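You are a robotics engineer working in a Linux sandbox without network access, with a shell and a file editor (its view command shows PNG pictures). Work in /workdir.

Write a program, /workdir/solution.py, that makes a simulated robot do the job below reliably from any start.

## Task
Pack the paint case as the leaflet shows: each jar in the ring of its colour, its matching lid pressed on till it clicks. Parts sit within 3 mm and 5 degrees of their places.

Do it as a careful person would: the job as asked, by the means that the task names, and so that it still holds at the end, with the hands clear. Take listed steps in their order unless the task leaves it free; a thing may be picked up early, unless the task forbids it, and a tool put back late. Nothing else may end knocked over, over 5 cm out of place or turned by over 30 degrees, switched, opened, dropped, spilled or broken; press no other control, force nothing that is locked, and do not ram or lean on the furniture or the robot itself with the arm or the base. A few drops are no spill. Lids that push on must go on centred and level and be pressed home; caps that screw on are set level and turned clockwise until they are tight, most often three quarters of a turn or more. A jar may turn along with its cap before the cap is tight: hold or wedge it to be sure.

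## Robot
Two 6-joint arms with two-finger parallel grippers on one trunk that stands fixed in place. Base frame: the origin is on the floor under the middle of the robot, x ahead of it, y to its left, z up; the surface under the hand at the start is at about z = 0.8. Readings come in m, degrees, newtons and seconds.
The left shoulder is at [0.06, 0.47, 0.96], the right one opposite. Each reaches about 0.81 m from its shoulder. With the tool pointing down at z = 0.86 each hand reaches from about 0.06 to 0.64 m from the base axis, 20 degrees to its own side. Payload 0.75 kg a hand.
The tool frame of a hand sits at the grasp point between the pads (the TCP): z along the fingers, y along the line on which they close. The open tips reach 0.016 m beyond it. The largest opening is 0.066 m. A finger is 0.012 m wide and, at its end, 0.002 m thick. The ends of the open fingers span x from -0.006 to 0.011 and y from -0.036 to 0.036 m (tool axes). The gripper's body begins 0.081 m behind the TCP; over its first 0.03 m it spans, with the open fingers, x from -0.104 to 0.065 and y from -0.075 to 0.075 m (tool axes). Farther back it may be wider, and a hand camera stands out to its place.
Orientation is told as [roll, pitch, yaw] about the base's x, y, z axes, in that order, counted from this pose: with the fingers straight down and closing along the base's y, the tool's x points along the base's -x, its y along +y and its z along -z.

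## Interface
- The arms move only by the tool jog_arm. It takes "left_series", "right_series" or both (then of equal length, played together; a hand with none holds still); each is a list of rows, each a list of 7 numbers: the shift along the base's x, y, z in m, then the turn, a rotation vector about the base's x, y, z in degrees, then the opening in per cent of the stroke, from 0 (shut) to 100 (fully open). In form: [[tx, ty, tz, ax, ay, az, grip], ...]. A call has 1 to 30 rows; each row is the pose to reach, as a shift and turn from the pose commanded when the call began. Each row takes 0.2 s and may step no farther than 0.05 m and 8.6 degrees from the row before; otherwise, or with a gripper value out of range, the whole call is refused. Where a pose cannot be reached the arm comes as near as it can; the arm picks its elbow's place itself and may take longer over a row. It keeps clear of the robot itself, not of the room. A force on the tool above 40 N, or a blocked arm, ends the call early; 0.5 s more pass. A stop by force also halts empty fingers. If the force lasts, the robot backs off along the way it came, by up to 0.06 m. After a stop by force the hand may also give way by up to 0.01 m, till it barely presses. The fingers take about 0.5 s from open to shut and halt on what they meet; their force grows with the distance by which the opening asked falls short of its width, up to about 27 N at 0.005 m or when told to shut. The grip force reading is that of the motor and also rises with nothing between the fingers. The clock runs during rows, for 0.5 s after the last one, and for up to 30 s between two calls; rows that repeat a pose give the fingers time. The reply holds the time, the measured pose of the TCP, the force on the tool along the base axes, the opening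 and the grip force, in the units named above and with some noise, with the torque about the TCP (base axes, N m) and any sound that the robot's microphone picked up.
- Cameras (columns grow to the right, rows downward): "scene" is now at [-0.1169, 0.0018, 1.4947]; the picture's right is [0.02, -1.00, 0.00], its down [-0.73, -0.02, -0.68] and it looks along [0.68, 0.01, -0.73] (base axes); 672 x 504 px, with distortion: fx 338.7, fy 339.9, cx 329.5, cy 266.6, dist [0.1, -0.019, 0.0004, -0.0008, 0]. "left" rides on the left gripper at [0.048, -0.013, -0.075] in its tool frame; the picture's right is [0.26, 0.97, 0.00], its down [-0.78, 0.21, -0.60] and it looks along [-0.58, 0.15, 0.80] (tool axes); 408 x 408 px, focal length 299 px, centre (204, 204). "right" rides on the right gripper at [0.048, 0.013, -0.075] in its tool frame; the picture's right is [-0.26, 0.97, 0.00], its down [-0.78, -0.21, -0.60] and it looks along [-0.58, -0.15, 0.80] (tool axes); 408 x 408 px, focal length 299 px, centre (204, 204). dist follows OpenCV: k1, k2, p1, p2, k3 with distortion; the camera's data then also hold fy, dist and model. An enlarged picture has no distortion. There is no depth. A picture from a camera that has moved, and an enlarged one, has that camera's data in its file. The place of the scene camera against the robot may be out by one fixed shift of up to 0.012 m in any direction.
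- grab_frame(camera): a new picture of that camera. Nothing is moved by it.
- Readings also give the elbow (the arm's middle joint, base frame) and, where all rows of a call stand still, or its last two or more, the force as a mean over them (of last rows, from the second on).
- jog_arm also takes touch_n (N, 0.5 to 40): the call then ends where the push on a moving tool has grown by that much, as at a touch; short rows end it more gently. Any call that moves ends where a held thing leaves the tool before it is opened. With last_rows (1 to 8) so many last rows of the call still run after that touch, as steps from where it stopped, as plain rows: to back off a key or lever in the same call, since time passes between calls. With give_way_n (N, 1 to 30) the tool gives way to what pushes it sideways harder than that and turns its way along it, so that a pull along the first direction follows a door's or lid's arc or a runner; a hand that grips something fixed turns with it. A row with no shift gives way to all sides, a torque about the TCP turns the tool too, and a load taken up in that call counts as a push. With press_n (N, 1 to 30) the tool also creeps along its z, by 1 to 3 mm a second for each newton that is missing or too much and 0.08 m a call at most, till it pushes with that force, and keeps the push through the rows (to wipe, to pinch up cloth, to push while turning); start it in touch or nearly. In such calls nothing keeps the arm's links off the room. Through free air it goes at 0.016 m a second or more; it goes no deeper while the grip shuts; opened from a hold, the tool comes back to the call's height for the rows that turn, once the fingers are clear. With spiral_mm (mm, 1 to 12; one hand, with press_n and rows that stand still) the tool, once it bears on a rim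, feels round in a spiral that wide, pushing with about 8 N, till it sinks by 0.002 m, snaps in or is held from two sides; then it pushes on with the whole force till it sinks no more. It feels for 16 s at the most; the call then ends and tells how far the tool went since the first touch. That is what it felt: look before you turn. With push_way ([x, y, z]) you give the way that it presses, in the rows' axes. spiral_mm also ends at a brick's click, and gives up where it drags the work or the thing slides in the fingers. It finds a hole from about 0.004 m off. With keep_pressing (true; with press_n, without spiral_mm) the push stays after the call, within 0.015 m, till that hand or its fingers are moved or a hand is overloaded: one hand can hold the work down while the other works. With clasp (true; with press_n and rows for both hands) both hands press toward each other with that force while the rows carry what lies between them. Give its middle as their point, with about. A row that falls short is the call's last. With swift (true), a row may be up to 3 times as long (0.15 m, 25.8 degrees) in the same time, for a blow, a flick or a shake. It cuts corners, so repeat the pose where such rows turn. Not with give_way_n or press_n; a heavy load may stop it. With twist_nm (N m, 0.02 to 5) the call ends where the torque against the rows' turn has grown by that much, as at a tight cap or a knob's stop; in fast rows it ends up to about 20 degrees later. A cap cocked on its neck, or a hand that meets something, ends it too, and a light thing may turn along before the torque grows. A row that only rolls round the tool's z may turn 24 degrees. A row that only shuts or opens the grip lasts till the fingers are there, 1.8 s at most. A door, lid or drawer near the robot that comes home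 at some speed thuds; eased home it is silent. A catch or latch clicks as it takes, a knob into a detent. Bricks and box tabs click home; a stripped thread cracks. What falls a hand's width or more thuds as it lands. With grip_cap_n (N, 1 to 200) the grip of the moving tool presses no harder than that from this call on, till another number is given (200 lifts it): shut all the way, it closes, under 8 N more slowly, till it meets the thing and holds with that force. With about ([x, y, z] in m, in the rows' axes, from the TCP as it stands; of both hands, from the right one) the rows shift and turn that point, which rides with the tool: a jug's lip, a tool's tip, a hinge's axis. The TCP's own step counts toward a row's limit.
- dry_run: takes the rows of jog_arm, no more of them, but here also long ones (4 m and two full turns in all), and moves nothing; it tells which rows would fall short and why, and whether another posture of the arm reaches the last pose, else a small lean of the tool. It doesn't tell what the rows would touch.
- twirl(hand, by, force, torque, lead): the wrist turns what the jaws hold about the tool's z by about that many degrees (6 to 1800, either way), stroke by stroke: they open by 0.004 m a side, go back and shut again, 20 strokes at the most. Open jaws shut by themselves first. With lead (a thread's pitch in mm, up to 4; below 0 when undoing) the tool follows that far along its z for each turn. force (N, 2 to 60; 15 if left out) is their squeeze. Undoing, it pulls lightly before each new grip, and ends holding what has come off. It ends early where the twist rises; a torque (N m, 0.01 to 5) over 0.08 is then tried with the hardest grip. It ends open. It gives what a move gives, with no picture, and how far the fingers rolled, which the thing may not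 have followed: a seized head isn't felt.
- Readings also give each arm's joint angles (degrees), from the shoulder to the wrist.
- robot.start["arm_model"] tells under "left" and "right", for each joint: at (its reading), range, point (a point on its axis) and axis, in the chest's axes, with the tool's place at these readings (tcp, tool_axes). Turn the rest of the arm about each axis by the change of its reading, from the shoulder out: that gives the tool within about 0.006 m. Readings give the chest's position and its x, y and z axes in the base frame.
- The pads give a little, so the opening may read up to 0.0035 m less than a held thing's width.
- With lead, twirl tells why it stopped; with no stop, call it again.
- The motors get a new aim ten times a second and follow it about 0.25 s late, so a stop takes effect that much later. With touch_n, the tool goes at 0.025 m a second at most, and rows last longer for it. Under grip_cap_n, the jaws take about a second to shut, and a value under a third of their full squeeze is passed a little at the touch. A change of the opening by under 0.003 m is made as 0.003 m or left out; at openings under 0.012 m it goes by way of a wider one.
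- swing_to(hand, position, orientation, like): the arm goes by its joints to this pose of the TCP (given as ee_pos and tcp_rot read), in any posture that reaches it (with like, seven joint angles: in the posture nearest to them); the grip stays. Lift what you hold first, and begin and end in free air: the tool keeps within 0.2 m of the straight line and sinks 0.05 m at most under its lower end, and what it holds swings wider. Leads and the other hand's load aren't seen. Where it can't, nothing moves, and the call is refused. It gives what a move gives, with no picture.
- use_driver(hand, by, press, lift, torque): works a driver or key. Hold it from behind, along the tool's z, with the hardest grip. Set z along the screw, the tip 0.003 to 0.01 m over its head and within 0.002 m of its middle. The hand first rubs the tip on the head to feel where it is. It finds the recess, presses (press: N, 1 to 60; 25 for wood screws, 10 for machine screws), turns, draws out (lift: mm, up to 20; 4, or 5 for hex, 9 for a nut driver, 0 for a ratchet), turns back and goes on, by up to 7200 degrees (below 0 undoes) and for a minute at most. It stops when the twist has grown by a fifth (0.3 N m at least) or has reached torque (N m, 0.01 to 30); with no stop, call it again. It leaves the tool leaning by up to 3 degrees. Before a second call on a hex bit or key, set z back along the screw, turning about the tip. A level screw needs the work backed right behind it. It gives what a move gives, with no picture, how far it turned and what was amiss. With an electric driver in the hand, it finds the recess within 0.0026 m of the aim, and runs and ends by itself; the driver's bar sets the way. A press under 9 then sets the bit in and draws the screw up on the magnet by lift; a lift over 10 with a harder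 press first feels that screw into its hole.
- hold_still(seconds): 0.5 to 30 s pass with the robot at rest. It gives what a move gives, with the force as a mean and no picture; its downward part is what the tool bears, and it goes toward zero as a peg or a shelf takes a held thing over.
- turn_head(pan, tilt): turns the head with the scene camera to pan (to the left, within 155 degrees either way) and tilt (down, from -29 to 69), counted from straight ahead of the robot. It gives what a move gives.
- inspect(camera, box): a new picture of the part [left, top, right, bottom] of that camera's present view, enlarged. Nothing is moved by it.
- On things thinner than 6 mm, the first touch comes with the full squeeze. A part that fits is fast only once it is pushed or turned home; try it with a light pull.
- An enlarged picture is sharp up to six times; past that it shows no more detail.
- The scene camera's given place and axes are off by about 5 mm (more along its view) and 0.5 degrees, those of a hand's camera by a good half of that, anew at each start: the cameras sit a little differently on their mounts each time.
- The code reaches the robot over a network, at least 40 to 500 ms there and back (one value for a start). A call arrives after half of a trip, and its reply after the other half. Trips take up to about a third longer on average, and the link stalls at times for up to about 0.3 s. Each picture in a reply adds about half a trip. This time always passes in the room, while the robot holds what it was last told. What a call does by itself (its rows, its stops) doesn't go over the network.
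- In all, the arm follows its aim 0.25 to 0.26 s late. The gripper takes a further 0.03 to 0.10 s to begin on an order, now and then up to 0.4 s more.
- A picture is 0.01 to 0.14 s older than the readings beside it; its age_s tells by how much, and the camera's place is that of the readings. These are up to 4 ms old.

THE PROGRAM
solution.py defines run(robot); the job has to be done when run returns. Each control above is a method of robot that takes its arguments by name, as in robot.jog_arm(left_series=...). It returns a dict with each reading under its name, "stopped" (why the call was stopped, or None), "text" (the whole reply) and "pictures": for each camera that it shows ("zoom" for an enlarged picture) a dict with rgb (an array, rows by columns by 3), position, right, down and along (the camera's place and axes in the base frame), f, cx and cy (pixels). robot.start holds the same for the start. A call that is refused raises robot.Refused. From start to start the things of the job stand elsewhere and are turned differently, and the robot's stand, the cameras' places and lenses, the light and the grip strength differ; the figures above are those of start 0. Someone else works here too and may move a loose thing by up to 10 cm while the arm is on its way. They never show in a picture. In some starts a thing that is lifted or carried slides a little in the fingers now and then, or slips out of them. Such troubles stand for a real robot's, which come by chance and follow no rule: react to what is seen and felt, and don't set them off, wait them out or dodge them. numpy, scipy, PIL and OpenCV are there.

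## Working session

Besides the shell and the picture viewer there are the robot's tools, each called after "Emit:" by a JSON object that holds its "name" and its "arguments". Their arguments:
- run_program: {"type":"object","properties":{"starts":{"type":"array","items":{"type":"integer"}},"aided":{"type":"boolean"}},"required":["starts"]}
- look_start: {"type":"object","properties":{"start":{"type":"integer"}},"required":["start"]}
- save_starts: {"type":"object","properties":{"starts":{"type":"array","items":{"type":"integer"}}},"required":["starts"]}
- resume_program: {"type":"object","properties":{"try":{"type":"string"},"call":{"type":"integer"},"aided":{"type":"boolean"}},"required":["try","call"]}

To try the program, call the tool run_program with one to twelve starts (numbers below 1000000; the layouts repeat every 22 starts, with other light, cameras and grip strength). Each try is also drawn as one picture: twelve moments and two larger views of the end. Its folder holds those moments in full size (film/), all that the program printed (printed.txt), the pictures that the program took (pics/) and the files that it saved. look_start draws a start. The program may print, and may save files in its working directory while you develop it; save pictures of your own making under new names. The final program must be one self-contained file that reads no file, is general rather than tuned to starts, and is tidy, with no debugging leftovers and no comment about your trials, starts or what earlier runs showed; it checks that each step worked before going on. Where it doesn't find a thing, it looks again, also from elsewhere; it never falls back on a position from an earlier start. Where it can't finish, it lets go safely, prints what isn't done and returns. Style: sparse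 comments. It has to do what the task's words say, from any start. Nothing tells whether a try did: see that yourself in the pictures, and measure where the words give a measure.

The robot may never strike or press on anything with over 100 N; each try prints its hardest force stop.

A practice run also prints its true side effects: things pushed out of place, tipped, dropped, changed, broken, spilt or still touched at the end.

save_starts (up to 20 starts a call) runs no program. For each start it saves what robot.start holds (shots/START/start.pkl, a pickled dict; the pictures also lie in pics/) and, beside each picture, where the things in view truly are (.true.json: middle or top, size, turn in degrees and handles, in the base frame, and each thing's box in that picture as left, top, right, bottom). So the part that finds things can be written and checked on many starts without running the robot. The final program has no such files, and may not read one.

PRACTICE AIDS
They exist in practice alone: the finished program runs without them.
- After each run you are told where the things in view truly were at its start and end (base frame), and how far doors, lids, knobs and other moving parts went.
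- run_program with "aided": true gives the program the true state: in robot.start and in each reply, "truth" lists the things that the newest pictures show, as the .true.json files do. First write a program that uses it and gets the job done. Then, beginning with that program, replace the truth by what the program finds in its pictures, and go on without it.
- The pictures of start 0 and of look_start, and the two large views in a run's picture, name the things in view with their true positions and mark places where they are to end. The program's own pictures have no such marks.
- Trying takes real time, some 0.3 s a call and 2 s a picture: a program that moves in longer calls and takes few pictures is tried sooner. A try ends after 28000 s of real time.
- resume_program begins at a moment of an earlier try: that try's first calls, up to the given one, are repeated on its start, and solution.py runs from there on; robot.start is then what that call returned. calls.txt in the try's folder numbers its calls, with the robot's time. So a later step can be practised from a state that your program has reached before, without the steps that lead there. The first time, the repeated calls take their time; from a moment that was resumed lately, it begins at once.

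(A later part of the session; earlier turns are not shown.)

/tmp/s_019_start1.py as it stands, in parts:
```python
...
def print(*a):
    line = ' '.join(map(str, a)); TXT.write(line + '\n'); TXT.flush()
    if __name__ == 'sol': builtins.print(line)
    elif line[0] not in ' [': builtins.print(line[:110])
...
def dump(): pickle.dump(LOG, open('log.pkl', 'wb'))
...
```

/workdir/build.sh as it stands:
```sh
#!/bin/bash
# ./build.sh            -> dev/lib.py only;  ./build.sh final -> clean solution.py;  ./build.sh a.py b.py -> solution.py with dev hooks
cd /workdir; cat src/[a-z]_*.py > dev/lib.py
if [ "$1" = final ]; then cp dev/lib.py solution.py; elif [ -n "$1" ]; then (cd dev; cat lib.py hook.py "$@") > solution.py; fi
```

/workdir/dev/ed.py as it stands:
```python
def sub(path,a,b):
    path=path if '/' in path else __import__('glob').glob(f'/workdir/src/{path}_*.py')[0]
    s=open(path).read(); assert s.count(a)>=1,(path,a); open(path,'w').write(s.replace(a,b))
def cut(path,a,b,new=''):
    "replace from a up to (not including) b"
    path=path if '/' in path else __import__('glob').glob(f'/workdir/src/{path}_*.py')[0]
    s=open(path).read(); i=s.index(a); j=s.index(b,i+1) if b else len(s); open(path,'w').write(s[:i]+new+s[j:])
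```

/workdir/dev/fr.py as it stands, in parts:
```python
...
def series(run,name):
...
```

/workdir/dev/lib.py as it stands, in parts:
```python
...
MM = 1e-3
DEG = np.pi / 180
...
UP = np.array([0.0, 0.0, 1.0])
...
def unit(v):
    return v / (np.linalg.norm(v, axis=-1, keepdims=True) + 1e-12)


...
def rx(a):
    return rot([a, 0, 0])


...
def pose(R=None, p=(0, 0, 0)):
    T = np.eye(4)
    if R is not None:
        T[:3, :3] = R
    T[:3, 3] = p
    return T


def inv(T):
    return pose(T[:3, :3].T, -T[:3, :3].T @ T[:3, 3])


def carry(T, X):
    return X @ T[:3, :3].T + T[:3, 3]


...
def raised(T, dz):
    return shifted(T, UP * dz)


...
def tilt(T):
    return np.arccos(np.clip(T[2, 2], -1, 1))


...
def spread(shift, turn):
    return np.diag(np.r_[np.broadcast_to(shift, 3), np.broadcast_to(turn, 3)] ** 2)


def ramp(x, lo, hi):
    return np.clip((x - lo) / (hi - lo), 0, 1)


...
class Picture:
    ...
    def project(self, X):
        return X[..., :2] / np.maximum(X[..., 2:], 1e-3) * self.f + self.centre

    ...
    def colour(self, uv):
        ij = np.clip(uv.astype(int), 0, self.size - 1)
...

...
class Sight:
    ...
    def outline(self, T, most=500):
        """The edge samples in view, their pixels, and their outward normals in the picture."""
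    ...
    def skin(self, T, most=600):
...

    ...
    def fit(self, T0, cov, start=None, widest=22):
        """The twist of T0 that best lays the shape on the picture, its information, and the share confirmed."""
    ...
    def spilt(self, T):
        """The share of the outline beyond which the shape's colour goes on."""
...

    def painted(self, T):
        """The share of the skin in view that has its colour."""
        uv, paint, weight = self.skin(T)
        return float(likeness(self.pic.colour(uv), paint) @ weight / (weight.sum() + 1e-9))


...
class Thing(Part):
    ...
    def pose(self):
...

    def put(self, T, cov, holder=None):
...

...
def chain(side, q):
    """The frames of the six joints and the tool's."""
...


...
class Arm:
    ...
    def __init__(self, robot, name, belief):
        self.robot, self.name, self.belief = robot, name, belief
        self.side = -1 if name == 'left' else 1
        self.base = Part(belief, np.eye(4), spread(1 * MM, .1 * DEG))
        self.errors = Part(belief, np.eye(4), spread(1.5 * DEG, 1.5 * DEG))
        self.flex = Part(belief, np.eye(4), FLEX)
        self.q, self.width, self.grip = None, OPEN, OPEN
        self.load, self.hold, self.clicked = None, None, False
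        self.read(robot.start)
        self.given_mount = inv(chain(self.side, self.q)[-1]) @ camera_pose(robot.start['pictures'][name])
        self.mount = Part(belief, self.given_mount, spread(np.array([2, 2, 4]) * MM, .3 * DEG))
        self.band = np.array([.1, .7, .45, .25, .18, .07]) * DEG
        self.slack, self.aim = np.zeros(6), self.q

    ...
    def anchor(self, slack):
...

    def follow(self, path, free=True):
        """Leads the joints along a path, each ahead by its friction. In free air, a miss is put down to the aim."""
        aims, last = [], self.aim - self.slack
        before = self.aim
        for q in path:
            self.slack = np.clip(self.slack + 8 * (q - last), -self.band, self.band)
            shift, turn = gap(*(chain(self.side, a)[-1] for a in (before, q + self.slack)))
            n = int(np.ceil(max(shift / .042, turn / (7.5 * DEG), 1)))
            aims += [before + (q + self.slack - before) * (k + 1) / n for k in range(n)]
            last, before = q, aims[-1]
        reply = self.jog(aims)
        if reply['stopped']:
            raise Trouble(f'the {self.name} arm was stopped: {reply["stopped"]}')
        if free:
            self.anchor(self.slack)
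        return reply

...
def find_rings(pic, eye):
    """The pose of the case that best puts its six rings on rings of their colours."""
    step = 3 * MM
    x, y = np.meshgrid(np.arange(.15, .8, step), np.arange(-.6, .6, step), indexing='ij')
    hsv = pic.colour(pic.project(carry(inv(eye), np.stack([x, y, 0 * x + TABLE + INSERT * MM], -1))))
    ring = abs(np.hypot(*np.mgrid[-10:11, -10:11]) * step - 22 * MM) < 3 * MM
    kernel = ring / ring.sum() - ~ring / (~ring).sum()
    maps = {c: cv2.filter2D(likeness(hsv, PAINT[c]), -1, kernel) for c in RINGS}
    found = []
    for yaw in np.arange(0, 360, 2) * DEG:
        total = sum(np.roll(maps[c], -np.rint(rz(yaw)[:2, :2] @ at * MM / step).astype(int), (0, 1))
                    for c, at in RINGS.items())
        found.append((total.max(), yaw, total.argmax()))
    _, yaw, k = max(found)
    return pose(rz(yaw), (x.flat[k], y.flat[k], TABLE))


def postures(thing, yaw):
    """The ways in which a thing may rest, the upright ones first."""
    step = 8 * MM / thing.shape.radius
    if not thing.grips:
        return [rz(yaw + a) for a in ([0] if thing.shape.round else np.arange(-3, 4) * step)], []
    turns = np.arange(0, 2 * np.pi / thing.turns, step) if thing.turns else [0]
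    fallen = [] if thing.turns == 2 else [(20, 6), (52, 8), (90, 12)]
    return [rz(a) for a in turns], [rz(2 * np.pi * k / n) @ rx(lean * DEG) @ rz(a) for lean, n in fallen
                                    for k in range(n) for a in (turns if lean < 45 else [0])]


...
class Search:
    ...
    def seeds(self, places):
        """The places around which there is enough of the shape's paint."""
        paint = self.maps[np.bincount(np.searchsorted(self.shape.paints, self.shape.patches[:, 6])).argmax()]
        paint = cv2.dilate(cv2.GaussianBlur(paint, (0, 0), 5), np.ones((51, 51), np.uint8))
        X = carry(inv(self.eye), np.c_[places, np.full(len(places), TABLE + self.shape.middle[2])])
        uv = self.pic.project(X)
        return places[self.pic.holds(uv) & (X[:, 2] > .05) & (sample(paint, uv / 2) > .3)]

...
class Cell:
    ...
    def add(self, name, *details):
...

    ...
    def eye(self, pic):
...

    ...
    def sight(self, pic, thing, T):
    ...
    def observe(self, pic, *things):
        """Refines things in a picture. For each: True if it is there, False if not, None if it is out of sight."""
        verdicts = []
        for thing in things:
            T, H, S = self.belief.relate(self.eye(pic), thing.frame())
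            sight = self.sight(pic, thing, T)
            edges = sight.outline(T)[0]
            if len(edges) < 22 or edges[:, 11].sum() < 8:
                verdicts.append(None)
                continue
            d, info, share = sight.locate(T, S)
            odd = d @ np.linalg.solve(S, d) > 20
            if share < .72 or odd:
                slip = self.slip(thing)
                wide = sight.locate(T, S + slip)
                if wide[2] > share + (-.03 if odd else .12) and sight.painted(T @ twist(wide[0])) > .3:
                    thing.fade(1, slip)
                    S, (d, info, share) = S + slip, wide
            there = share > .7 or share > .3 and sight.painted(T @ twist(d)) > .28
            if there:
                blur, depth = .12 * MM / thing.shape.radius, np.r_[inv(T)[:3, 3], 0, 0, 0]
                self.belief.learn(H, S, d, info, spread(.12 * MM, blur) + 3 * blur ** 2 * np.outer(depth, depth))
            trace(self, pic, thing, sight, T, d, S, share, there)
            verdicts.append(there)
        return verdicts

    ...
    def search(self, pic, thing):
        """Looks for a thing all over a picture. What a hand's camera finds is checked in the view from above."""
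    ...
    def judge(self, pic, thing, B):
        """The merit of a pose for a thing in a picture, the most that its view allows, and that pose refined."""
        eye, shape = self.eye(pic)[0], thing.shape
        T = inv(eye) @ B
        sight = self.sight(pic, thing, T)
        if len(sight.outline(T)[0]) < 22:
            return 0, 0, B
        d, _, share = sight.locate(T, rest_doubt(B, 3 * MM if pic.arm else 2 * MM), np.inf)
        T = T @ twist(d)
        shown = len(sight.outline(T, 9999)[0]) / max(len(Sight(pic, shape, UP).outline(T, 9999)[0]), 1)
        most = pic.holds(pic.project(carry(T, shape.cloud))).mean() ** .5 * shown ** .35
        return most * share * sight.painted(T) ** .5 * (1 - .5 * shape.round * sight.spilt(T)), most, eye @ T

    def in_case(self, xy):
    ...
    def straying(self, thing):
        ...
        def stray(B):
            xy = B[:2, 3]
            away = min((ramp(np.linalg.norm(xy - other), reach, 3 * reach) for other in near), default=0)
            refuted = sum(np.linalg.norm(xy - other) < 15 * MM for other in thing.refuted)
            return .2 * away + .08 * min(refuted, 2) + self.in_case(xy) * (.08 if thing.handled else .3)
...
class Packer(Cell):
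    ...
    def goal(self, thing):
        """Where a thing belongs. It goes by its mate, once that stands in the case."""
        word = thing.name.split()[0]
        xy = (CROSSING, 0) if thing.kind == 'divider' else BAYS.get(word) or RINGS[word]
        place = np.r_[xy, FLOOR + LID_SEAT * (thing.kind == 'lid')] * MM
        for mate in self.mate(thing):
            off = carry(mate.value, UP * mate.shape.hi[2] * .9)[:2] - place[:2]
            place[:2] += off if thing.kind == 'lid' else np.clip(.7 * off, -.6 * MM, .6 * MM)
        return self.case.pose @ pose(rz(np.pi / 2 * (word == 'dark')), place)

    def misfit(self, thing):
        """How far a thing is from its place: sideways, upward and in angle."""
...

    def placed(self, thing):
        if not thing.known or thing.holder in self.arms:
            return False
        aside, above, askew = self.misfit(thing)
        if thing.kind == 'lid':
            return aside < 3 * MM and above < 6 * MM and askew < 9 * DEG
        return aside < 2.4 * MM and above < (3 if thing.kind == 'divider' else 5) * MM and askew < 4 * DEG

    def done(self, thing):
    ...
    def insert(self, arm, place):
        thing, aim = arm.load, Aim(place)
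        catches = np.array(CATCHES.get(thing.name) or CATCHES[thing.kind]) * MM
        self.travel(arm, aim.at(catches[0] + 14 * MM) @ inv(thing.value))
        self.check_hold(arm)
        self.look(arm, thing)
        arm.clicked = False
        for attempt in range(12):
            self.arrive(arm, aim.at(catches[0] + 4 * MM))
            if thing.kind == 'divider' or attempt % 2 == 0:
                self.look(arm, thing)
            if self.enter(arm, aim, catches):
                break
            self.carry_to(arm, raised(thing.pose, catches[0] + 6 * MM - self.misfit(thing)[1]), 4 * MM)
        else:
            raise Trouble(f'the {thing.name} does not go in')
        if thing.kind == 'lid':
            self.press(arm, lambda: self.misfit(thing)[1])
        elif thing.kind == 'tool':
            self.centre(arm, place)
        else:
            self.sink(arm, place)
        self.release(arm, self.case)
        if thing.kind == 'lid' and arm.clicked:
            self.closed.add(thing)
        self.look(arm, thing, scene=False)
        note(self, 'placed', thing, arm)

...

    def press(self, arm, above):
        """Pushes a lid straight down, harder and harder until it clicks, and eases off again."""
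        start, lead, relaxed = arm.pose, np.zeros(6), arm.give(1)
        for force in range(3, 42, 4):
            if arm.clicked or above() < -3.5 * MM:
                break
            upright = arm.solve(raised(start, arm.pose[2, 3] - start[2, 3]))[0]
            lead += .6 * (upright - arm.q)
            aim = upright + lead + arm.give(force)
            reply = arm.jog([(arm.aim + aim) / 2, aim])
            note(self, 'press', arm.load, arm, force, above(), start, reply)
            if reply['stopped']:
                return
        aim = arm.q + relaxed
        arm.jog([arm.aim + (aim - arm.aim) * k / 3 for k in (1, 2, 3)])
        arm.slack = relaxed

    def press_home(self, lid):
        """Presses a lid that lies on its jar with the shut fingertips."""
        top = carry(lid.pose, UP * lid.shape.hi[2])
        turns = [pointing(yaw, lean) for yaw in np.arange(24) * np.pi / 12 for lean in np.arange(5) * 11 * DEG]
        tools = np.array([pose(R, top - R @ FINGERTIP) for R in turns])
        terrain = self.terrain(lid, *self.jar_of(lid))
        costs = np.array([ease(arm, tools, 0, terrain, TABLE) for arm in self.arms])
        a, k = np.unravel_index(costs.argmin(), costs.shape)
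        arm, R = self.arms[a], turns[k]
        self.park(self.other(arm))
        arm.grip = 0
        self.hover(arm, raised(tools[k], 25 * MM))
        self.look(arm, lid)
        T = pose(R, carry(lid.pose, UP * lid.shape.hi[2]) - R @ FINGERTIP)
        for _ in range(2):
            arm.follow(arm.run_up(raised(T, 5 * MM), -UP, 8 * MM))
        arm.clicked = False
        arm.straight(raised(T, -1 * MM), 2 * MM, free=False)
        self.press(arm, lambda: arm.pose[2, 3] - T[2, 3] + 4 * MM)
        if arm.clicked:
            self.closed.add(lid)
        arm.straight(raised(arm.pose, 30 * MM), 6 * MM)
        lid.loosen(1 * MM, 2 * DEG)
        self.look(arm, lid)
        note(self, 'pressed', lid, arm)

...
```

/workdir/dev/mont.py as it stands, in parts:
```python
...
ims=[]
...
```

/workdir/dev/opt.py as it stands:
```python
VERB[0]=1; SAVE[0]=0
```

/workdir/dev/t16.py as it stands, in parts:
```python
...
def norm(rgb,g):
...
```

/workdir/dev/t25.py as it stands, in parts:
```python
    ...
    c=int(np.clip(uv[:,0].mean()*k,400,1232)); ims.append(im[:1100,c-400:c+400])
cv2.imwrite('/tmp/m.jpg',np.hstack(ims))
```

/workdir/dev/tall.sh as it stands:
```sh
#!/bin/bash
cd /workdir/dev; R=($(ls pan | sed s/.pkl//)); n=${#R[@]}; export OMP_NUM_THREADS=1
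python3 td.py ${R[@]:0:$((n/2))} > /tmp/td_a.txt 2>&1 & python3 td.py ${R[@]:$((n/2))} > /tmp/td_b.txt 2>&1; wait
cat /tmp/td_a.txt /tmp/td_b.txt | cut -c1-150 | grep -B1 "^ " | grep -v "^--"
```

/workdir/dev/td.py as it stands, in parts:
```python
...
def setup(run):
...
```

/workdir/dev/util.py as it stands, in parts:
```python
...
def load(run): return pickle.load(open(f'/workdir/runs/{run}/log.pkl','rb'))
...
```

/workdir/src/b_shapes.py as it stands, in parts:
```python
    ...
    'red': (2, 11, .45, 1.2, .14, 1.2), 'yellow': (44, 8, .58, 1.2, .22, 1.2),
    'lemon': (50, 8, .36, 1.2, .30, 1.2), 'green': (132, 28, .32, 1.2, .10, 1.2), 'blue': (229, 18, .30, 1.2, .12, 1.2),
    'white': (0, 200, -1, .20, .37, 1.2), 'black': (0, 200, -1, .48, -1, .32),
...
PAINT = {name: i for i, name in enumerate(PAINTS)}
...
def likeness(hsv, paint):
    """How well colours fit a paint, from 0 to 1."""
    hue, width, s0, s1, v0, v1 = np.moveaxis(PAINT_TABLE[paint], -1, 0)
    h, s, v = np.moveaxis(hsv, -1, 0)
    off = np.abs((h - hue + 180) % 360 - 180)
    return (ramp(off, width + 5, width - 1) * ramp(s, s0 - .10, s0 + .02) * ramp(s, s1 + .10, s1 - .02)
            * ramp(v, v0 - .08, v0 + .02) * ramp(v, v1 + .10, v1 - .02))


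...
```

```bash
cd /workdir/dev && cat > t29.py <<'EOF'
from fr import *
import os
from scipy.optimize import minimize
if not os.path.exists('/tmp/ser.pkl'):
    D=[]
    for run in '018_start8 018_start9 019_start0 019_start1 019_start4 019_start7 021_start2 021_start4'.split():
        for name in ('left','right'):
            side=-1 if name=='left' else 1; S=series(run,name); out=[]
            for n,qs,q,M,st,w in S:
                F=chain(side,q); ax=np.array([G[:3,1] if i in (1,2,4) else G[:3,2]*side for i,G in enumerate(F[:-1])])
                J=np.cross(ax,F[-1][:3,3]+.025*F[-1][:3,2]-np.array([G[:3,3] for G in F[:-1]])).T
                out.append((n,qs,q,M,st,w,J))
            D.append(out)
    pickle.dump(D,open('/tmp/ser.pkl','wb'))
D=pickle.load(open('/tmp/ser.pkl','rb'))
def sim(band,slope,g0,far):
    E=[]
    for S in D:
        slack=np.zeros(6); off=np.zeros(6); prev=None
        for n,qs,q,M,st,w,J in S:
            for d in np.diff(qs,axis=0): slack=np.clip(slack+slope*d,-band,band)
            e=q-(qs[-1]-slack+off); c=J@e*1e3
            moved=np.linalg.norm(qs[-1]-qs[0])/DEG
            down=chain(1,qs[-1])[-1][2,3]<chain(1,qs[-2])[-1][2,3] if False else True
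            if prev is not None and moved<8 and not st and len(qs)>=6 and abs(c[2])<8: E.append(c)
            big=prev is not None and abs(w-prev)>2e-3
            g=1 if big or abs(c[2])>8 else g0+(1-g0)*min(moved/far,1)
            off+=g*e; prev=w
    return np.array(E)
def show(*a):
    E=sim(*a); print(np.array(a[0])/DEG,a[1:],len(E),'mean',E.mean(0),'mad',np.median(abs(E),0)*1.48,'rms',np.sqrt((E**2).mean(0)))
b0=np.array([.1,.7,.45,.25,.18,.07])*DEG; b1=np.array([.05,.8,.3,.11,.12,.03])*DEG
for b in (b0,b1):
    for g in (1,.6,.4,.2): show(b,8/9,g,30)
def f(x):
    E=sim(abs(x[:6])*DEG,x[6],x[7],abs(x[8])*30); return np.log(1+(E/[1,1,2])**2).mean()
r=minimize(f,np.r_[b1/DEG,.89,.4,1],method='Powell',options=dict(maxfev=500,xtol=.02,ftol=.002)); x=r.x; show(abs(x[:6])*DEG,x[6],x[7],abs(x[8])*30)
EOF
time python3 t29.py
```

```text
[0.1  0.7  0.45 0.25 0.18 0.07] (0.8888888888888888, 1, 30) 576 mean [-0.15  0.17  0.03] mad [0.93 0.92 1.57] rms [1.3  1.53 2.29]
[0.1  0.7  0.45 0.25 0.18 0.07] (0.8888888888888888, 0.6, 30) 589 mean [-0.15  0.16 -0.17] mad [0.87 0.82 1.57] rms [1.42 1.77 2.37]
[0.1  0.7  0.45 0.25 0.18 0.07] (0.8888888888888888, 0.4, 30) 589 mean [-0.13  0.13 -0.21] mad [0.86 0.85 1.58] rms [1.37 1.64 2.27]
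[0.1  0.7  0.45 0.25 0.18 0.07] (0.8888888888888888, 0.2, 30) 587 mean [-0.11  0.11 -0.2 ] mad [0.86 0.87 1.66] rms [1.32 1.58 2.16]
[0.05 0.8  0.3  0.11 0.12 0.03] (0.8888888888888888, 1, 30) 583 mean [-0.18  0.13 -0.  ] mad [0.86 0.89 1.6 ] rms [1.41 1.67 2.25]
[0.05 0.8  0.3  0.11 0.12 0.03] (0.8888888888888888, 0.6, 30) 592 mean [-0.21  0.1  -0.14] mad [0.82 0.82 1.54] rms [1.48 1.83 2.23]
[0.05 0.8  0.3  0.11 0.12 0.03] (0.8888888888888888, 0.4, 30) 594 mean [-0.24  0.1  -0.15] mad [0.83 0.8  1.58] rms [1.54 1.93 2.16]
[0.05 0.8  0.3  0.11 0.12 0.03] (0.8888888888888888, 0.2, 30) 591 mean [-0.23  0.07 -0.15] mad [0.9  0.84 1.69] rms [1.44 1.76 2.04]
[0.1  0.02 0.21 0.1  0.01 1.03] (np.float64(1.0487007550918108), np.float64(0.5971655842636279), np.float64(14.49149842404752)) 483 mean [-0.13  0.16  0.06] mad [0.79 0.76 1.32] rms [1.32 1.68 1.86]
real	0m55.779s
user	0m53.150s
sys	0m1.584s
```

```bash
cd /workdir/dev && cat > /tmp/e2.py <<'EOF'
import sys; sys.path.insert(0,'/workdir/dev')
from ed import *
# controller
sub('f',"np.array([.1, .7, .45, .25, .18, .07]) * DEG","np.array([.07, .75, .35, .15, .14, .05]) * DEG")
sub('f',"""        aims, last = [], self.aim - self.slack
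        before = self.aim
""","""        aims, last, before = [], self.aim - self.slack, self.aim
        gain = .6 + .4 * ramp(np.linalg.norm(path[-1] - last), 0, 20 * DEG)
""")
sub('f',"""        if free:
            self.anchor(self.slack)
""","""        if free:
            self.aim = self.aim + gain * (self.q + self.slack - self.aim)
""")
# mates are not sought widely while something is held over them
sub('i',"""            if share < .72 or odd:
""","""            covered = thing.holder is self.case and any(arm.load for arm in self.arms)
            if (share < .68 or odd) and not covered:
""")
sub('j',"place[:2] += off if thing.kind == 'lid' else np.clip(.7 * off, -.6 * MM, .6 * MM)","place[:2] += np.clip(off, -1.2 * MM, 1.2 * MM) if thing.kind == 'lid' else np.clip(.7 * off, -.6 * MM, .6 * MM)")
# pressing
sub('j',"""            self.press(arm, lambda: self.misfit(thing)[1])
""","""            self.press(arm, 11, lambda: self.misfit(thing)[1])
""")
sub('j',"""        if thing.kind == 'lid' and arm.clicked:
            self.closed.add(thing)
""","""        if thing.kind == 'lid':
            thing.put(raised(place(), 1.5 * MM), spread([.7 * MM, .7 * MM, 1.5 * MM], 2 * DEG), self.case)
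            self.closed.update([thing] * arm.clicked)
""")
sub('j',"def press(self, arm, above):","def press(self, arm, most, above):")
sub('j',"for force in range(3, 42, 4):","for force in range(3, most + 1, 4):")
sub('j',"self.press(arm, lambda: arm.pose[2, 3] - T[2, 3] + 4 * MM)","self.press(arm, 39, lambda: arm.pose[2, 3] - T[2, 3] + 4 * MM)")
# lying things, end for end
sub('i',"""        found = []
        for B in poses + thing.hints:
""","""        found, poses, middle = [], poses + thing.hints, pose(None, thing.shape.middle)
        poses += [B @ middle @ pose(rx(np.pi)) @ inv(middle) for B in poses if thing.shape.round and tilt(B) > 75 * DEG]
        for B in poses:
""")
sub('i',"""        return most * share * sight.painted(T) ** .5 * (1 - .5 * shape.round * sight.spilt(T)), most, eye @ T
""","""        merit = most * share * sight.painted(T) ** .5 * (1 - .5 * shape.round * sight.spilt(T))
        if thing.name == 'cup' and tilt(eye @ T) > 40 * DEG:
            merit *= 1 - .4 * sight.reversed(T)
        return merit, most, eye @ T
""")
sub('d',"""    def painted(self, T):
""","""    def reversed(self, T):
        \"\"\"How much a vessel seems to lie end for end: a mouth has shade in it, and a bottom is evenly lit.\"\"\"
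        facing = unit(inv(T)[:3, 3] - self.shape.middle)[2]
        disc = np.mgrid[-1:1:15j, -1:1:15j].reshape(2, -1).T
        disc = disc[np.hypot(*disc.T) <= 1] * self.shape.hi[0] * .72
        uv = self.pic.project(carry(T, np.c_[disc, np.full(len(disc), self.shape.hi[2] * (facing > 0))]))
        dark, bright = np.percentile(self.pic.colour(uv)[:, 2], [8, 92])
        even = ramp(dark / (bright + 1e-6), .55, .8)
        return ramp(abs(facing), .1, .3) * (even if facing > 0 else 1 - even)

    def painted(self, T):
""")
EOF
python3 /tmp/e2.py; cd ..; ./build.sh; cd dev; grep -n "press" ../runs/021_start4/log.txt | head -60 | cut -c1-170;  ls pan; python3 td.py 021_start2 020_start209
```

```text
189:  [630] press yellow lid F 3 above 4.7 drift [-0.89  0.91 -2.3   0.36  0.19 -0.13] read [-4.8, 4.3, 4.1] False 
190:  [631] press yellow lid F 7 above 1.1 drift [-1.5   1.69 -5.9   0.85  0.07 -0.53] read [3.3, -4.0, 9.3] False 
191:  [632] press yellow lid F 11 above 1.0 drift [-1.24  1.98 -6.03  0.47  0.07 -0.52] read [6.4, -7.0, 18.4] False 
192:  [633] press yellow lid F 15 above 0.8 drift [-1.33  1.97 -6.21  0.64  0.   -0.39] read [11.1, -10.3, 21.6] False 
193:  [634] press yellow lid F 19 above 0.6 drift [-1.33  2.17 -6.41  0.59  0.06 -0.26] read [0.9, 0.1, 23.9] False 
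194:  [635] press yellow lid F 23 above -16.5 drift [ -4.29   6.   -23.34   2.22   1.55  -0.17] read [4.6, -5.1, 21.4] False 
196:  [647] press  F 3 above 7.4 drift [-0.15 -0.64 -0.27 -0.46 -0.02  0.26] read [-6.4, -4.7, 4.9] False 
197:  [648] press  F 7 above 6.0 drift [-0.35 -0.69 -1.72 -0.44 -0.03 -0.23] read [4.0, 2.6, 12.0] True 
198:  [652] pressed yellow lid [ 0.5   0.07 -0.04  0.33  0.01  0.  ] true@652 [-0.02  0.72 -0.5 ] tilt 0
205:  [673] press white lid F 3 above 1.6 drift [-0.58  1.51 -3.88  0.57  0.21 -0.05] read [-8.4, 4.0, 2.2] False 
206:  [674] press white lid F 7 above 0.4 drift [-0.41  1.19 -5.08  0.38  0.11  0.04] read [8.5, -6.7, 10.9] False 
207:  [675] press white lid F 11 above -0.1 drift [-0.25  1.17 -5.6   0.25 -0.05 -0.22] read [13.6, -10.8, 16.8] False 
208:  [676] press white lid F 15 above -0.4 drift [-0.64  1.27 -5.88  0.42 -0.16 -0.32] read [10.5, -8.1, 20.3] False 
209:  [677] press white lid F 19 above -1.0 drift [-0.34  1.58 -6.49  0.51 -0.11 -0.42] read [4.8, -6.8, 21.5] True 
266:  [816] press red lid F 3 above 1.6 drift [-2.09  3.11 -4.61  0.75  0.49 -0.05] read [-3.4, 4.8, 2.6] False 
267:  [817] press red lid F 7 above 0.5 drift [-1.39  2.02 -5.79  0.36  0.01 -0.05] read [4.6, -5.5, 10.0] False 
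268:  [818] press red lid F 11 above -0.1 drift [-1.82  2.59 -6.31  0.62  0.49 -0.03] read [-10.0, 10.1, 12.4] False 
269:  [819] press red lid F 15 above -1.9 drift [-2.22  2.69 -8.12  0.78  0.61 -0.12] read [3.7, -3.6, 20.5] True 
276:  [842] press blue lid F 3 above 1.7 drift [-0.7   1.49 -3.7   0.31  0.25  0.09] read [1.6, -1.5, 2.4] False 
277:  [843] press blue lid F 7 above 0.8 drift [ 0.06  1.58 -4.64 -0.14  0.34  0.2 ] read [11.5, -13.2, 12.1] False 
278:  [844] press blue lid F 11 above 0.6 drift [-0.21  1.98 -4.8   0.3   0.12 -0.07] read [-1.3, 1.4, 13.7] False 
279:  [845] press blue lid F 15 above -1.7 drift [-1.08  3.11 -7.11  0.65  0.63  0.25] read [-4.5, 5.3, 14.6] False 
280:  [846] press blue lid F 19 above -16.5 drift [ -3.7    6.28 -21.84   1.61   1.52   0.19] read [11.1, -10.8, 19.8] False 
282:  [858] press  F 3 above 6.8 drift [-0.55 -0.83 -0.17 -0.35  0.21 -0.16] read [-7.5, -7.9, 6.1] False 
283:  [859] press  F 7 above 6.2 drift [-0.49 -0.81 -0.69 -0.14  0.14 -0.1 ] read [9.1, 9.7, 15.0] False 
284:  [860] press  F 11 above 5.7 drift [-1.11 -1.2  -1.19 -0.08  0.2  -0.16] read [9.3, 8.9, 18.6] False 
285:  [861] press  F 15 above 4.9 drift [-0.94 -2.43 -2.04 -0.03  0.54 -0.25] read [3.1, 1.8, 18.8] True 
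286:  [865] pressed blue lid [-0.62 -0.55 -0.59 -0.35  0.22  0.  ] 
292:  [885] press green lid F 3 above 1.9 drift [-0.81  0.89 -2.41 -0.01  0.14  0.06] read [3.7, -2.7, 4.3] False 
293:  [886] press green lid F 7 above 1.0 drift [-0.92  1.09 -3.32 -0.01  0.14  0.06] read [10.0, -9.9, 10.8] False 
294:  [887] press green lid F 11 above 0.7 drift [-0.73  1.09 -3.63 -0.16  0.27  0.21] read [3.8, -4.0, 15.0] False 
295:  [888] press green lid F 15 above -1.1 drift [-0.54  0.68 -5.42 -0.03  0.28  0.23] read [-1.5, 1.4, 15.4] True 
302:  [911] press black lid F 3 above 2.3 drift [-0.53  0.48 -3.11 -0.07  0.24  0.2 ] read [6.2, -9.0, 5.5] False 
303:  [912] press black lid F 7 above -0.6 drift [-1.56  1.77 -6.05 -0.11  0.62  0.14] read [0.4, -0.3, 8.0] False 
304:  [913] press black lid F 11 above -1.5 drift [-1.23  1.89 -6.94  0.22  0.68  0.18] read [-6.0, 6.3, 14.4] False 
305:  [914] press black lid F 15 above -7.6 drift [ -2.03   2.96 -13.01   0.93   0.74   0.19] read [4.2, -4.5, 15.3] False 
342:  [1029] press black lid F 3 above 2.1 drift [ 0.19  0.19 -0.91 -0.08  0.16  0.09] read [-17.6, -2.1, 15.3] False 
343:  [1030] press black lid F 7 above -0.1 drift [ 0.19  1.54 -3.18  0.34  0.46  0.15] read [-7.5, 7.8, 19.0] False 
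344:  [1031] press black lid F 11 above -11.1 drift [ -1.06   2.42 -14.22   0.75   1.25   0.22] read [5.8, 21.2, 18.7] False 
009_start110.pkl
009_start111.pkl
009_start112.pkl
009_start113.pkl
009_start114.pkl
009_start115.pkl
009_start116.pkl
009_start117.pkl
009_start118.pkl
009_start119.pkl
009_start120.pkl
018_start8.pkl
018_start9.pkl
019_start0.pkl
019_start1.pkl
019_start4.pkl
019_start7.pkl
020_start209.pkl
020_start210.pkl
020_start211.pkl
020_start212.pkl
020_start213.pkl
020_start214.pkl
020_start215.pkl
020_start216.pkl
020_start217.pkl
020_start218.pkl
020_start219.pkl
020_start224.pklTraceback (most recent call last):
  File "/workdir/dev/td.py", line 3, in <module>
    from util import *
  File "/workdir/dev/util.py", line 3, in <module>
    from mont import mont
  File "/workdir/dev/mont.py", line 5, in <module>
    lo,hi=(map(int,a.split('-')) if '-' in a else (int(a),int(a)))
                                                   ~~~^^^
ValueError: invalid literal for int() with base 10: '020_start209'
```

```bash
cd /workdir/dev && sed -i '/^from mont import mont/d' util.py && python3 td.py 021_start2 020_start209 && time ./tall.sh
```

```text
021_start2 41s
020_start209 46s
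   soap [-2.  1. -1.] tilt 2/0 (0.59, 2, (382, -302)) [(0.51, 84, (416, -319))]
   MISSING yellow lid [(-0.2, 46, (532, -221)), (-0.2, 1, (560, -232)), (-0.21, 24, (545, -228))]
Still running in the background as job /tmp/bash_jobs.1000/b11c69cba122 (pid 6799).
```

```bash
cat /tmp/bash_jobs.1000/b11c69cba122/stdout | tail -n +5
```

```text
009_start117 46s
   black lid  (0.57, 20, (263, 422)) [(0.52, 96, (557, 130))]
009_start120 44s
   black lid  (0.53, 4, (292, 304)) [(0.48, 92, (549, 19))]
018_start9 44s
   yellow lid WRONG [-2. -1.  4.] tilt 105/0 (0.68, 104, (317, 239)) [(-0.0, 0, (338, 331))]
019_start1 42s
   muller [ 6. -3. -2.] tilt 16/17 (0.73, 16, (514, -387)) [(0.67, 72, (488, -371))]
   soap [ 1. -0.  1.] tilt 3/0 (0.47, 3, (386, -236)) [(0.3, 20, (344, -101))]
019_start4 41s
   muller [ 4. -3. -3.] tilt 0/0 (0.83, 1, (464, -415)) [(0.72, 81, (443, -400))]
   bottle [-0. -1. -1.] tilt 1/0 (0.59, 1, (498, -314)) [(0.5, 22, (524, -326))]
   yellow lid WRONG [-5. -2.  5.] tilt 91/0 (0.68, 90, (461, 253)) []
019_start7 38s
   pale divider [ 2. -2. -4.] tilt 0/0 (0.6, 0, (403, -239)) [(0.52, 1, (511, -218))]
020_start209 45s
   soap [-2.  1. -1.] tilt 2/0 (0.59, 2, (382, -302)) [(0.51, 84, (416, -319))]
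   MISSING yellow lid [(-0.2, 46, (532, -221)), (-0.2, 1, (560, -232)), (-0.21, 24, (545, -228))]
020_start210 40s
   MISSING yellow lid [(0.07, 63, (596, -346)), (0.06, 63, (646, -347)), (0.06, 63, (597, -346))]
020_start212 39s
   white jar WRONG [3. 2. 5.] tilt 30/0 (0.68, 30, (419, 234)) [(0.44, 28, (334, 299))]
020_start213 39s
   blue jar WRONG [11.  8. -9.] tilt 1/0 (0.7, 1, (530, 534)) [(0.11, 51, (428, 293))]
   black jar WRONG [ 12.   6. -10.] tilt 1/0 (0.86, 1, (601, 427)) [(0.23, 49, (480, 452))]
020_start216 45s
   soap [-4.  2.  6.] tilt 17/16 (0.43, 18, (280, -295)) [(0.33, 19, (412, -180))]
020_start217 37s
   white jar WRONG [ 6.  3. -0.] tilt 28/0 (0.65, 28, (497, 280)) [(0.52, 42, (410, 370))]
   black jar [-3. -1.  0.] tilt 91/90 (0.54, 92, (596, 307)) [(0.45, 91, (698, 103))]
   MISSING yellow lid [(0.06, 59, (713, -416)), (0.01, 86, (710, -415)), (0.01, 86, (710, -415))]
020_start224 40s
   dark divider [ 7. -2. -5.] tilt 0/0 (0.77, 0, (634, -351)) [(0.7, 1, (355, 191))]
```

```bash
cd /workdir/dev && cat > t30.py <<'EOF'
from td import *
ims=[]
for a in sys.argv[1:]:
    run,name=a.split(':'); name=name.replace('_',' ')
    cell,pic,TR=setup(run); cell.map=pic; th=cell.things[name]
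    off=cell.case.pose[:3,3]-[*TR['case']['centre'][:2],.8]
    cell.search(pic,th); print(run,name,th.found[:8])
    X=np.array(TR[name]['centre'])+off; B=pose(None,X-th.shape.middle); row=[]
    for Y in ([th.pose] if th.known else [])+[B]:
        m,most,Z=cell.judge(pic,th,Y); T=inv(cell.eye(pic)[0])@Z; s=cell.sight(pic,th,T)
        print('  ',round(m,2),round(tilt(Z)/DEG),'share',round(s.fit(T,spread(.3*MM,.3*DEG))[2],2),'paint',round(s.painted(T),2),'spilt',round(s.spilt(T),2))
        c=pic.project(carry(T,th.shape.middle)); r=.04*pic.f/T[2,3]; k=150/r
        M=np.array([[k,0,150-k*(c[0]-.5)],[0,k,150-k*(c[1]-.5)]]); im=cv2.warpAffine((np.clip(pic.rgb,0,1)[...,::-1]*255).astype('u1'),M,(300,300),flags=cv2.INTER_CUBIC)
        for u in s.outline(T,900)[1]: cv2.circle(im,tuple(((u-c)*k+150).astype(int)),1,(0,0,255),-1)
        row.append(im)
    ims.append(np.vstack((row*2)[:2]))
cv2.imwrite('/tmp/m.jpg',np.hstack(ims))
EOF
python3 t30.py 018_start9:yellow_lid 019_start4:yellow_lid 020_start212:white_jar 020_start209:yellow_lid 020_start210:yellow_lid
```

```text
018_start9 yellow lid [(0.68, 104, (316, 240)), (0.52, 5, (326, 246)), (0.48, 1, (327, 246)), (0.34, 97, (328, 246)), (0.34, 53, (327, 242)), (0.33, 16, (509, 243)), (0.33, 4, (517, 247)), (0.27, 51, (508, 243))]
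   0.72 105 share 0.74 paint 0.95 spilt 0.0
   0.48 0 share 0.67 paint 0.51 spilt 0.0
019_start4 yellow lid [(0.68, 90, (461, 253)), (0.6, 4, (473, 259)), (0.6, 4, (472, 258)), (0.58, 0, (477, 261)), (0.58, 0, (476, 260)), (0.44, 85, (464, 256)), (0.39, 90, (472, 259)), (0.31, 95, (476, 256))]
   0.72 91 share 0.74 paint 0.96 spilt 0.0
   0.58 0 share 0.71 paint 0.68 spilt 0.01
020_start212 white jar [(0.68, 30, (419, 235)), (0.62, 0, (406, 230)), (0.52, 7, (399, 233)), (0.41, 1, (412, 302)), (0.34, 54, (441, 231)), (0.33, 1, (469, 64)), (0.28, 1, (471, 152))]
   0.7 30 share 0.73 paint 1.0 spilt 0.06
   0.63 0 share 0.7 paint 0.85 spilt 0.05
020_start209 yellow lid [(0.39, 3, (605, 306)), (0.38, 3, (602, 305)), (0.37, 4, (599, 303)), (0.33, 16, (590, 300)), (0.33, 16, (590, 300)), (0.23, 48, (589, 301)), (-0.0, 0, (472, 226))]
   0.31 1 share 0.37 paint 0.72 spilt 0.0
020_start210 yellow lid [(0.42, 23, (465, 290)), (0.41, 23, (465, 290)), (0.41, 3, (472, 294)), (0.4, 96, (464, 290)), (0.37, 85, (453, 285)), (0.29, 47, (463, 290)), (0.29, 47, (463, 290)), (-0.02, 39, (365, 278))]
   0.49 1 share 0.52 paint 0.91 spilt 0.0
```

View /tmp/m.jpg

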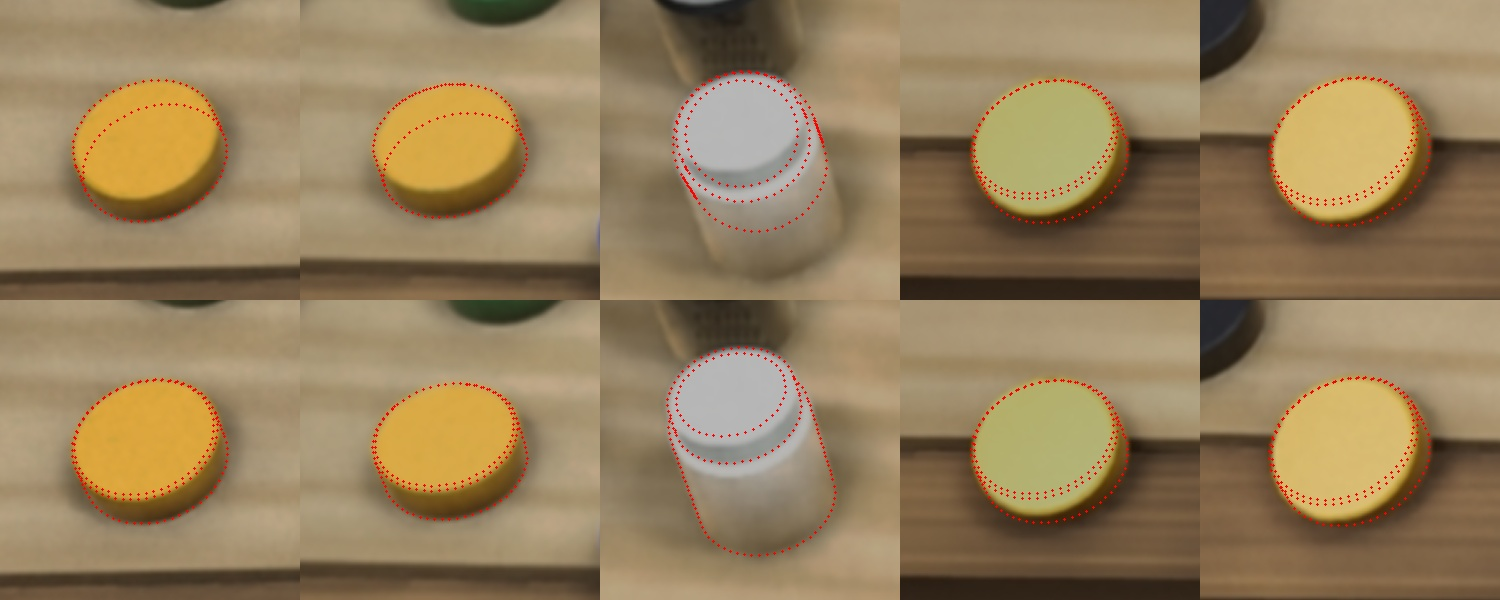

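```bash
cd /workdir/dev && cat > /tmp/e3.py <<'EOF'
import sys; sys.path.insert(0,'/workdir/dev')
from ed import *
sub('b',"'lemon': (50, 8, .36, 1.2, .30, 1.2)","'lemon': (51, 13, .42, 1.2, .30, 1.2)")
sub('g',"""    fallen = [] if thing.turns == 2 else [(20, 6), (52, 8), (90, 12)]
""","""    fallen = [(20, 6), (52, 8), (90, 12)][:{'divider': 0, 'lid': 2}.get(thing.kind, 3)]
""")
EOF
python3 /tmp/e3.py; cd ..; ./build.sh; cd dev; sed -i 's/X=np.array(TR\[name\]\[.centre.\])+off; B=pose(None,X-th.shape.middle); row=\[\]/X=np.array(TR[name]["centre"])+off; B=pose(None,X-th.shape.middle); row=[]; B=th.hints[0] if th.hints else B/' t30.py; python3 t30.py 018_start9:yellow_lid 019_start4:yellow_lid 020_start217:yellow_lid 020_start209:yellow_lid 020_start210:yellow_lid
```

```text
018_start9 yellow lid [(0.79, 4, (326, 245)), (0.78, 3, (327, 246)), (0.57, 36, (324, 245)), (0.49, 53, (325, 241)), (0.36, 16, (509, 243)), (0.35, 4, (517, 247))]
   0.79 5 share 0.8 paint 0.97 spilt 0.0
   0.79 5 share 0.8 paint 0.97 spilt 0.0
019_start4 yellow lid [(0.8, 3, (474, 259)), (0.8, 3, (472, 259)), (0.75, 3, (733, -788)), (0.75, 3, (728, -783)), (0.75, 1, (476, 260)), (0.49, 40, (472, 258)), (0.45, 44, (470, 258))]
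   0.82 4 share 0.84 paint 0.97 spilt 0.0
   0.83 4 share 0.84 paint 0.97 spilt 0.0
020_start217 yellow lid [(0.37, 21, (580, 209)), (0.36, 22, (582, 211)), (0.35, 3, (591, 213)), (0.35, 3, (590, 213)), (0.34, 3, (586, 211)), (0.31, 55, (579, 209)), (0.3, 55, (578, 209))]
   0.38 22 share 0.53 paint 0.62 spilt 0.19
020_start209 yellow lid [(0.37, 3, (605, 306)), (0.36, 3, (602, 305)), (0.34, 16, (590, 300)), (0.33, 16, (590, 300)), (0.26, 41, (588, 296)), (0.24, 48, (589, 301)), (-0.0, 0, (472, 226))]
   0.38 4 share 0.6 paint 0.54 spilt 0.26
020_start210 yellow lid [(0.4, 22, (464, 289)), (0.39, 3, (472, 294)), (0.39, 3, (471, 293)), (0.34, 51, (462, 290)), (0.32, 41, (454, 289)), (-0.0, 0, (348, 225)), (-0.02, 27, (346, 224))]
   0.42 22 share 0.57 paint 0.69 spilt 0.21
```

View /tmp/m.jpg

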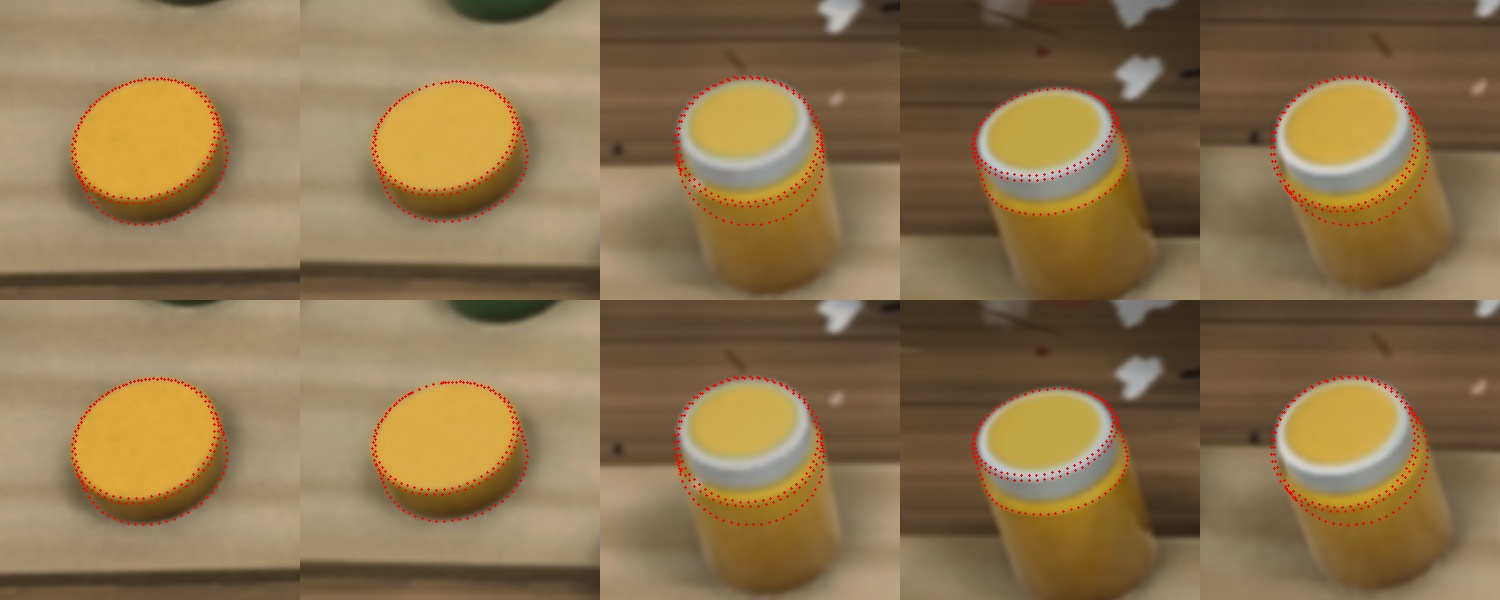

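```bash
cd /workdir/dev && cat > /tmp/e4.py <<'EOF'
import sys; sys.path.insert(0,'/workdir/dev')
from ed import *
sub('g',"""        paint = self.maps[np.bincount(np.searchsorted(self.shape.paints, self.shape.patches[:, 6])).argmax()]
""","""        skin = self.shape.patches[self.shape.patches[:, 5] > -.5]
        paint = self.maps[np.bincount(np.searchsorted(self.shape.paints, skin[:, 6]), skin[:, 7]).argmax()]
""")
sub('i',"""            refuted = sum(""","""            away += ramp(np.linalg.norm(xy - self.case.pose[:2, 3]), .58, .72)
            refuted = sum(""")
EOF
python3 /tmp/e4.py; cd ..; ./build.sh; cd dev; python3 t30.py 019_start4:yellow_lid 020_start217:yellow_lid 020_start209:yellow_lid 020_start210:yellow_lid
```

```text
019_start4 yellow lid [(0.8, 3, (474, 259)), (0.8, 3, (472, 259)), (0.75, 1, (476, 260)), (0.49, 40, (472, 258)), (0.45, 44, (470, 258)), (0.35, 22, (647, 268)), (0.35, 3, (656, 271))]
   0.82 4 share 0.84 paint 0.97 spilt 0.0
   0.83 4 share 0.84 paint 0.97 spilt 0.0
020_start217 yellow lid [(0.37, 21, (580, 209)), (0.36, 22, (582, 211)), (0.35, 3, (591, 213)), (0.35, 3, (590, 213)), (0.34, 3, (586, 211)), (0.31, 55, (579, 209)), (0.3, 55, (578, 209))]
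   0.38 22 share 0.53 paint 0.62 spilt 0.19
020_start209 yellow lid [(0.4, 25, (358, 268)), (0.4, 24, (359, 269)), (0.36, 3, (602, 305)), (0.34, 16, (590, 300)), (0.24, 48, (589, 301)), (0.23, 1, (360, 270)), (-0.0, 0, (472, 226))]
   0.41 24 share 0.6 paint 0.47 spilt 0.0
020_start210 yellow lid [(0.64, 23, (258, 297)), (0.49, 1, (259, 299)), (0.47, 41, (256, 298)), (0.4, 22, (464, 289)), (0.39, 3, (472, 294)), (0.34, 51, (462, 290))]
   0.67 23 share 0.68 paint 0.96 spilt 0.0
   0.67 23 share 0.68 paint 0.96 spilt 0.0
```

```bash
cd /workdir/dev && cat > t31.py <<'EOF'
from td import *
ims=[]
for run in ('020_start217','020_start209','020_start216'):
    cell,pic,TR=setup(run); cell.map=pic; th=cell.things['yellow lid']
    off=cell.case.pose[:3,3]-[*TR['case']['centre'][:2],.8]
    X=np.array(TR['yellow lid']['centre'])+off; T=inv(cell.eye(pic)[0]); c=pic.project(carry(T,X+UP*.006)); print(run,X,TR['yellow lid']['tilt'],pic.colour(c),cell.gains[None],pic.rgb[int(c[1]),int(c[0])])
    k=5; M=np.array([[k,0,150-k*(c[0]-.5)],[0,k,150-k*(c[1]-.5)]]); ims.append(cv2.warpAffine((np.clip(pic.rgb,0,1)[...,::-1]*255).astype('u1'),M,(300,300),flags=cv2.INTER_CUBIC))
    for s in pic.shots:
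        u=(c-pic.centre)/pic.f*s['f']+[s['cx'],s['cy']]
        if (u>0).all() and (u<[672,504]).all(): print('   raw',s['rgb'][int(u[1]),int(u[0])])
cv2.imwrite('/tmp/m.jpg',np.hstack(ims))
EOF
python3 t31.py
```

```text
020_start217 [0.37 0.19 0.81] 23 [48.    0.32  0.75] [0.67 0.7  0.77] [0.75 0.7  0.51]
   raw [255 255 168]
   raw [254 255 206]
020_start209 [0.36 0.27 0.81] 19 [58.33  0.36  0.7 ] [0.87 0.9  0.97] [0.7  0.7  0.45]
   raw [226 215 129]
020_start216 [0.26 0.31 0.81] 16 [42.46  0.59  0.81] [0.73 0.76 0.85] [0.81 0.67 0.33]
   raw [253 224 100]
```

View /tmp/m.jpg

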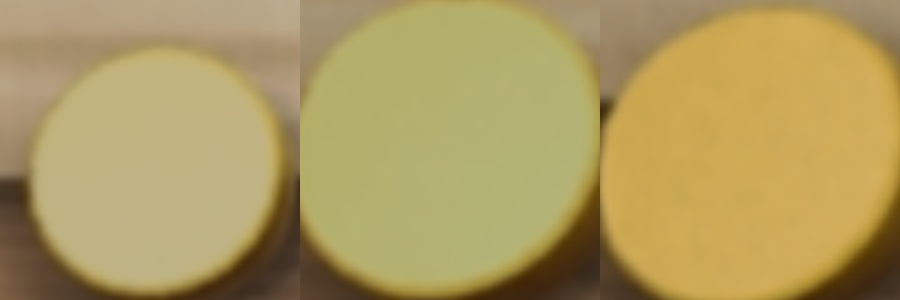

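```bash
cd /workdir/dev && cat > /tmp/e5.py <<'EOF'
import sys; sys.path.insert(0,'/workdir/dev')
from ed import *
sub('b',"""    off = np.abs((h - hue + 180) % 360 - 180)
""","""    off = np.abs((h - hue + 180) % 360 - 180)
    if np.any(glare := paint == PAINT['lemon']):
        s = s + .14 * glare * ramp(h, 42, 47)
""")
EOF
python3 /tmp/e5.py; cd ..; ./build.sh opt.py; cd dev; python3 t30.py 020_start217:yellow_lid 020_start209:yellow_lid 020_start210:yellow_lid | cut -c1-150
```

```text
020_start217 yellow lid [(0.54, 26, (373, 188)), (0.49, 34, (372, 187)), (0.43, 39, (367, 191)), (0.39, 21, (580, 209)), (0.39, 3, (590, 213)), (0.39,
   0.56 27 share 0.57 paint 0.94 spilt 0.0
   0.56 27 share 0.58 paint 0.94 spilt 0.0
020_start209 yellow lid [(0.57, 23, (359, 269)), (0.47, 58, (358, 272)), (0.39, 3, (602, 305)), (0.34, 16, (590, 300)), (0.33, 1, (360, 270)), (0.24, 
   0.6 24 share 0.61 paint 0.95 spilt 0.0
   0.6 24 share 0.61 paint 0.95 spilt 0.0
020_start210 yellow lid [(0.64, 23, (258, 297)), (0.49, 1, (259, 299)), (0.47, 41, (256, 298)), (0.41, 22, (464, 289)), (0.4, 3, (472, 294)), (0.31, 4
   0.67 23 share 0.68 paint 0.96 spilt 0.0
   0.67 23 share 0.68 paint 0.96 spilt 0.0
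```

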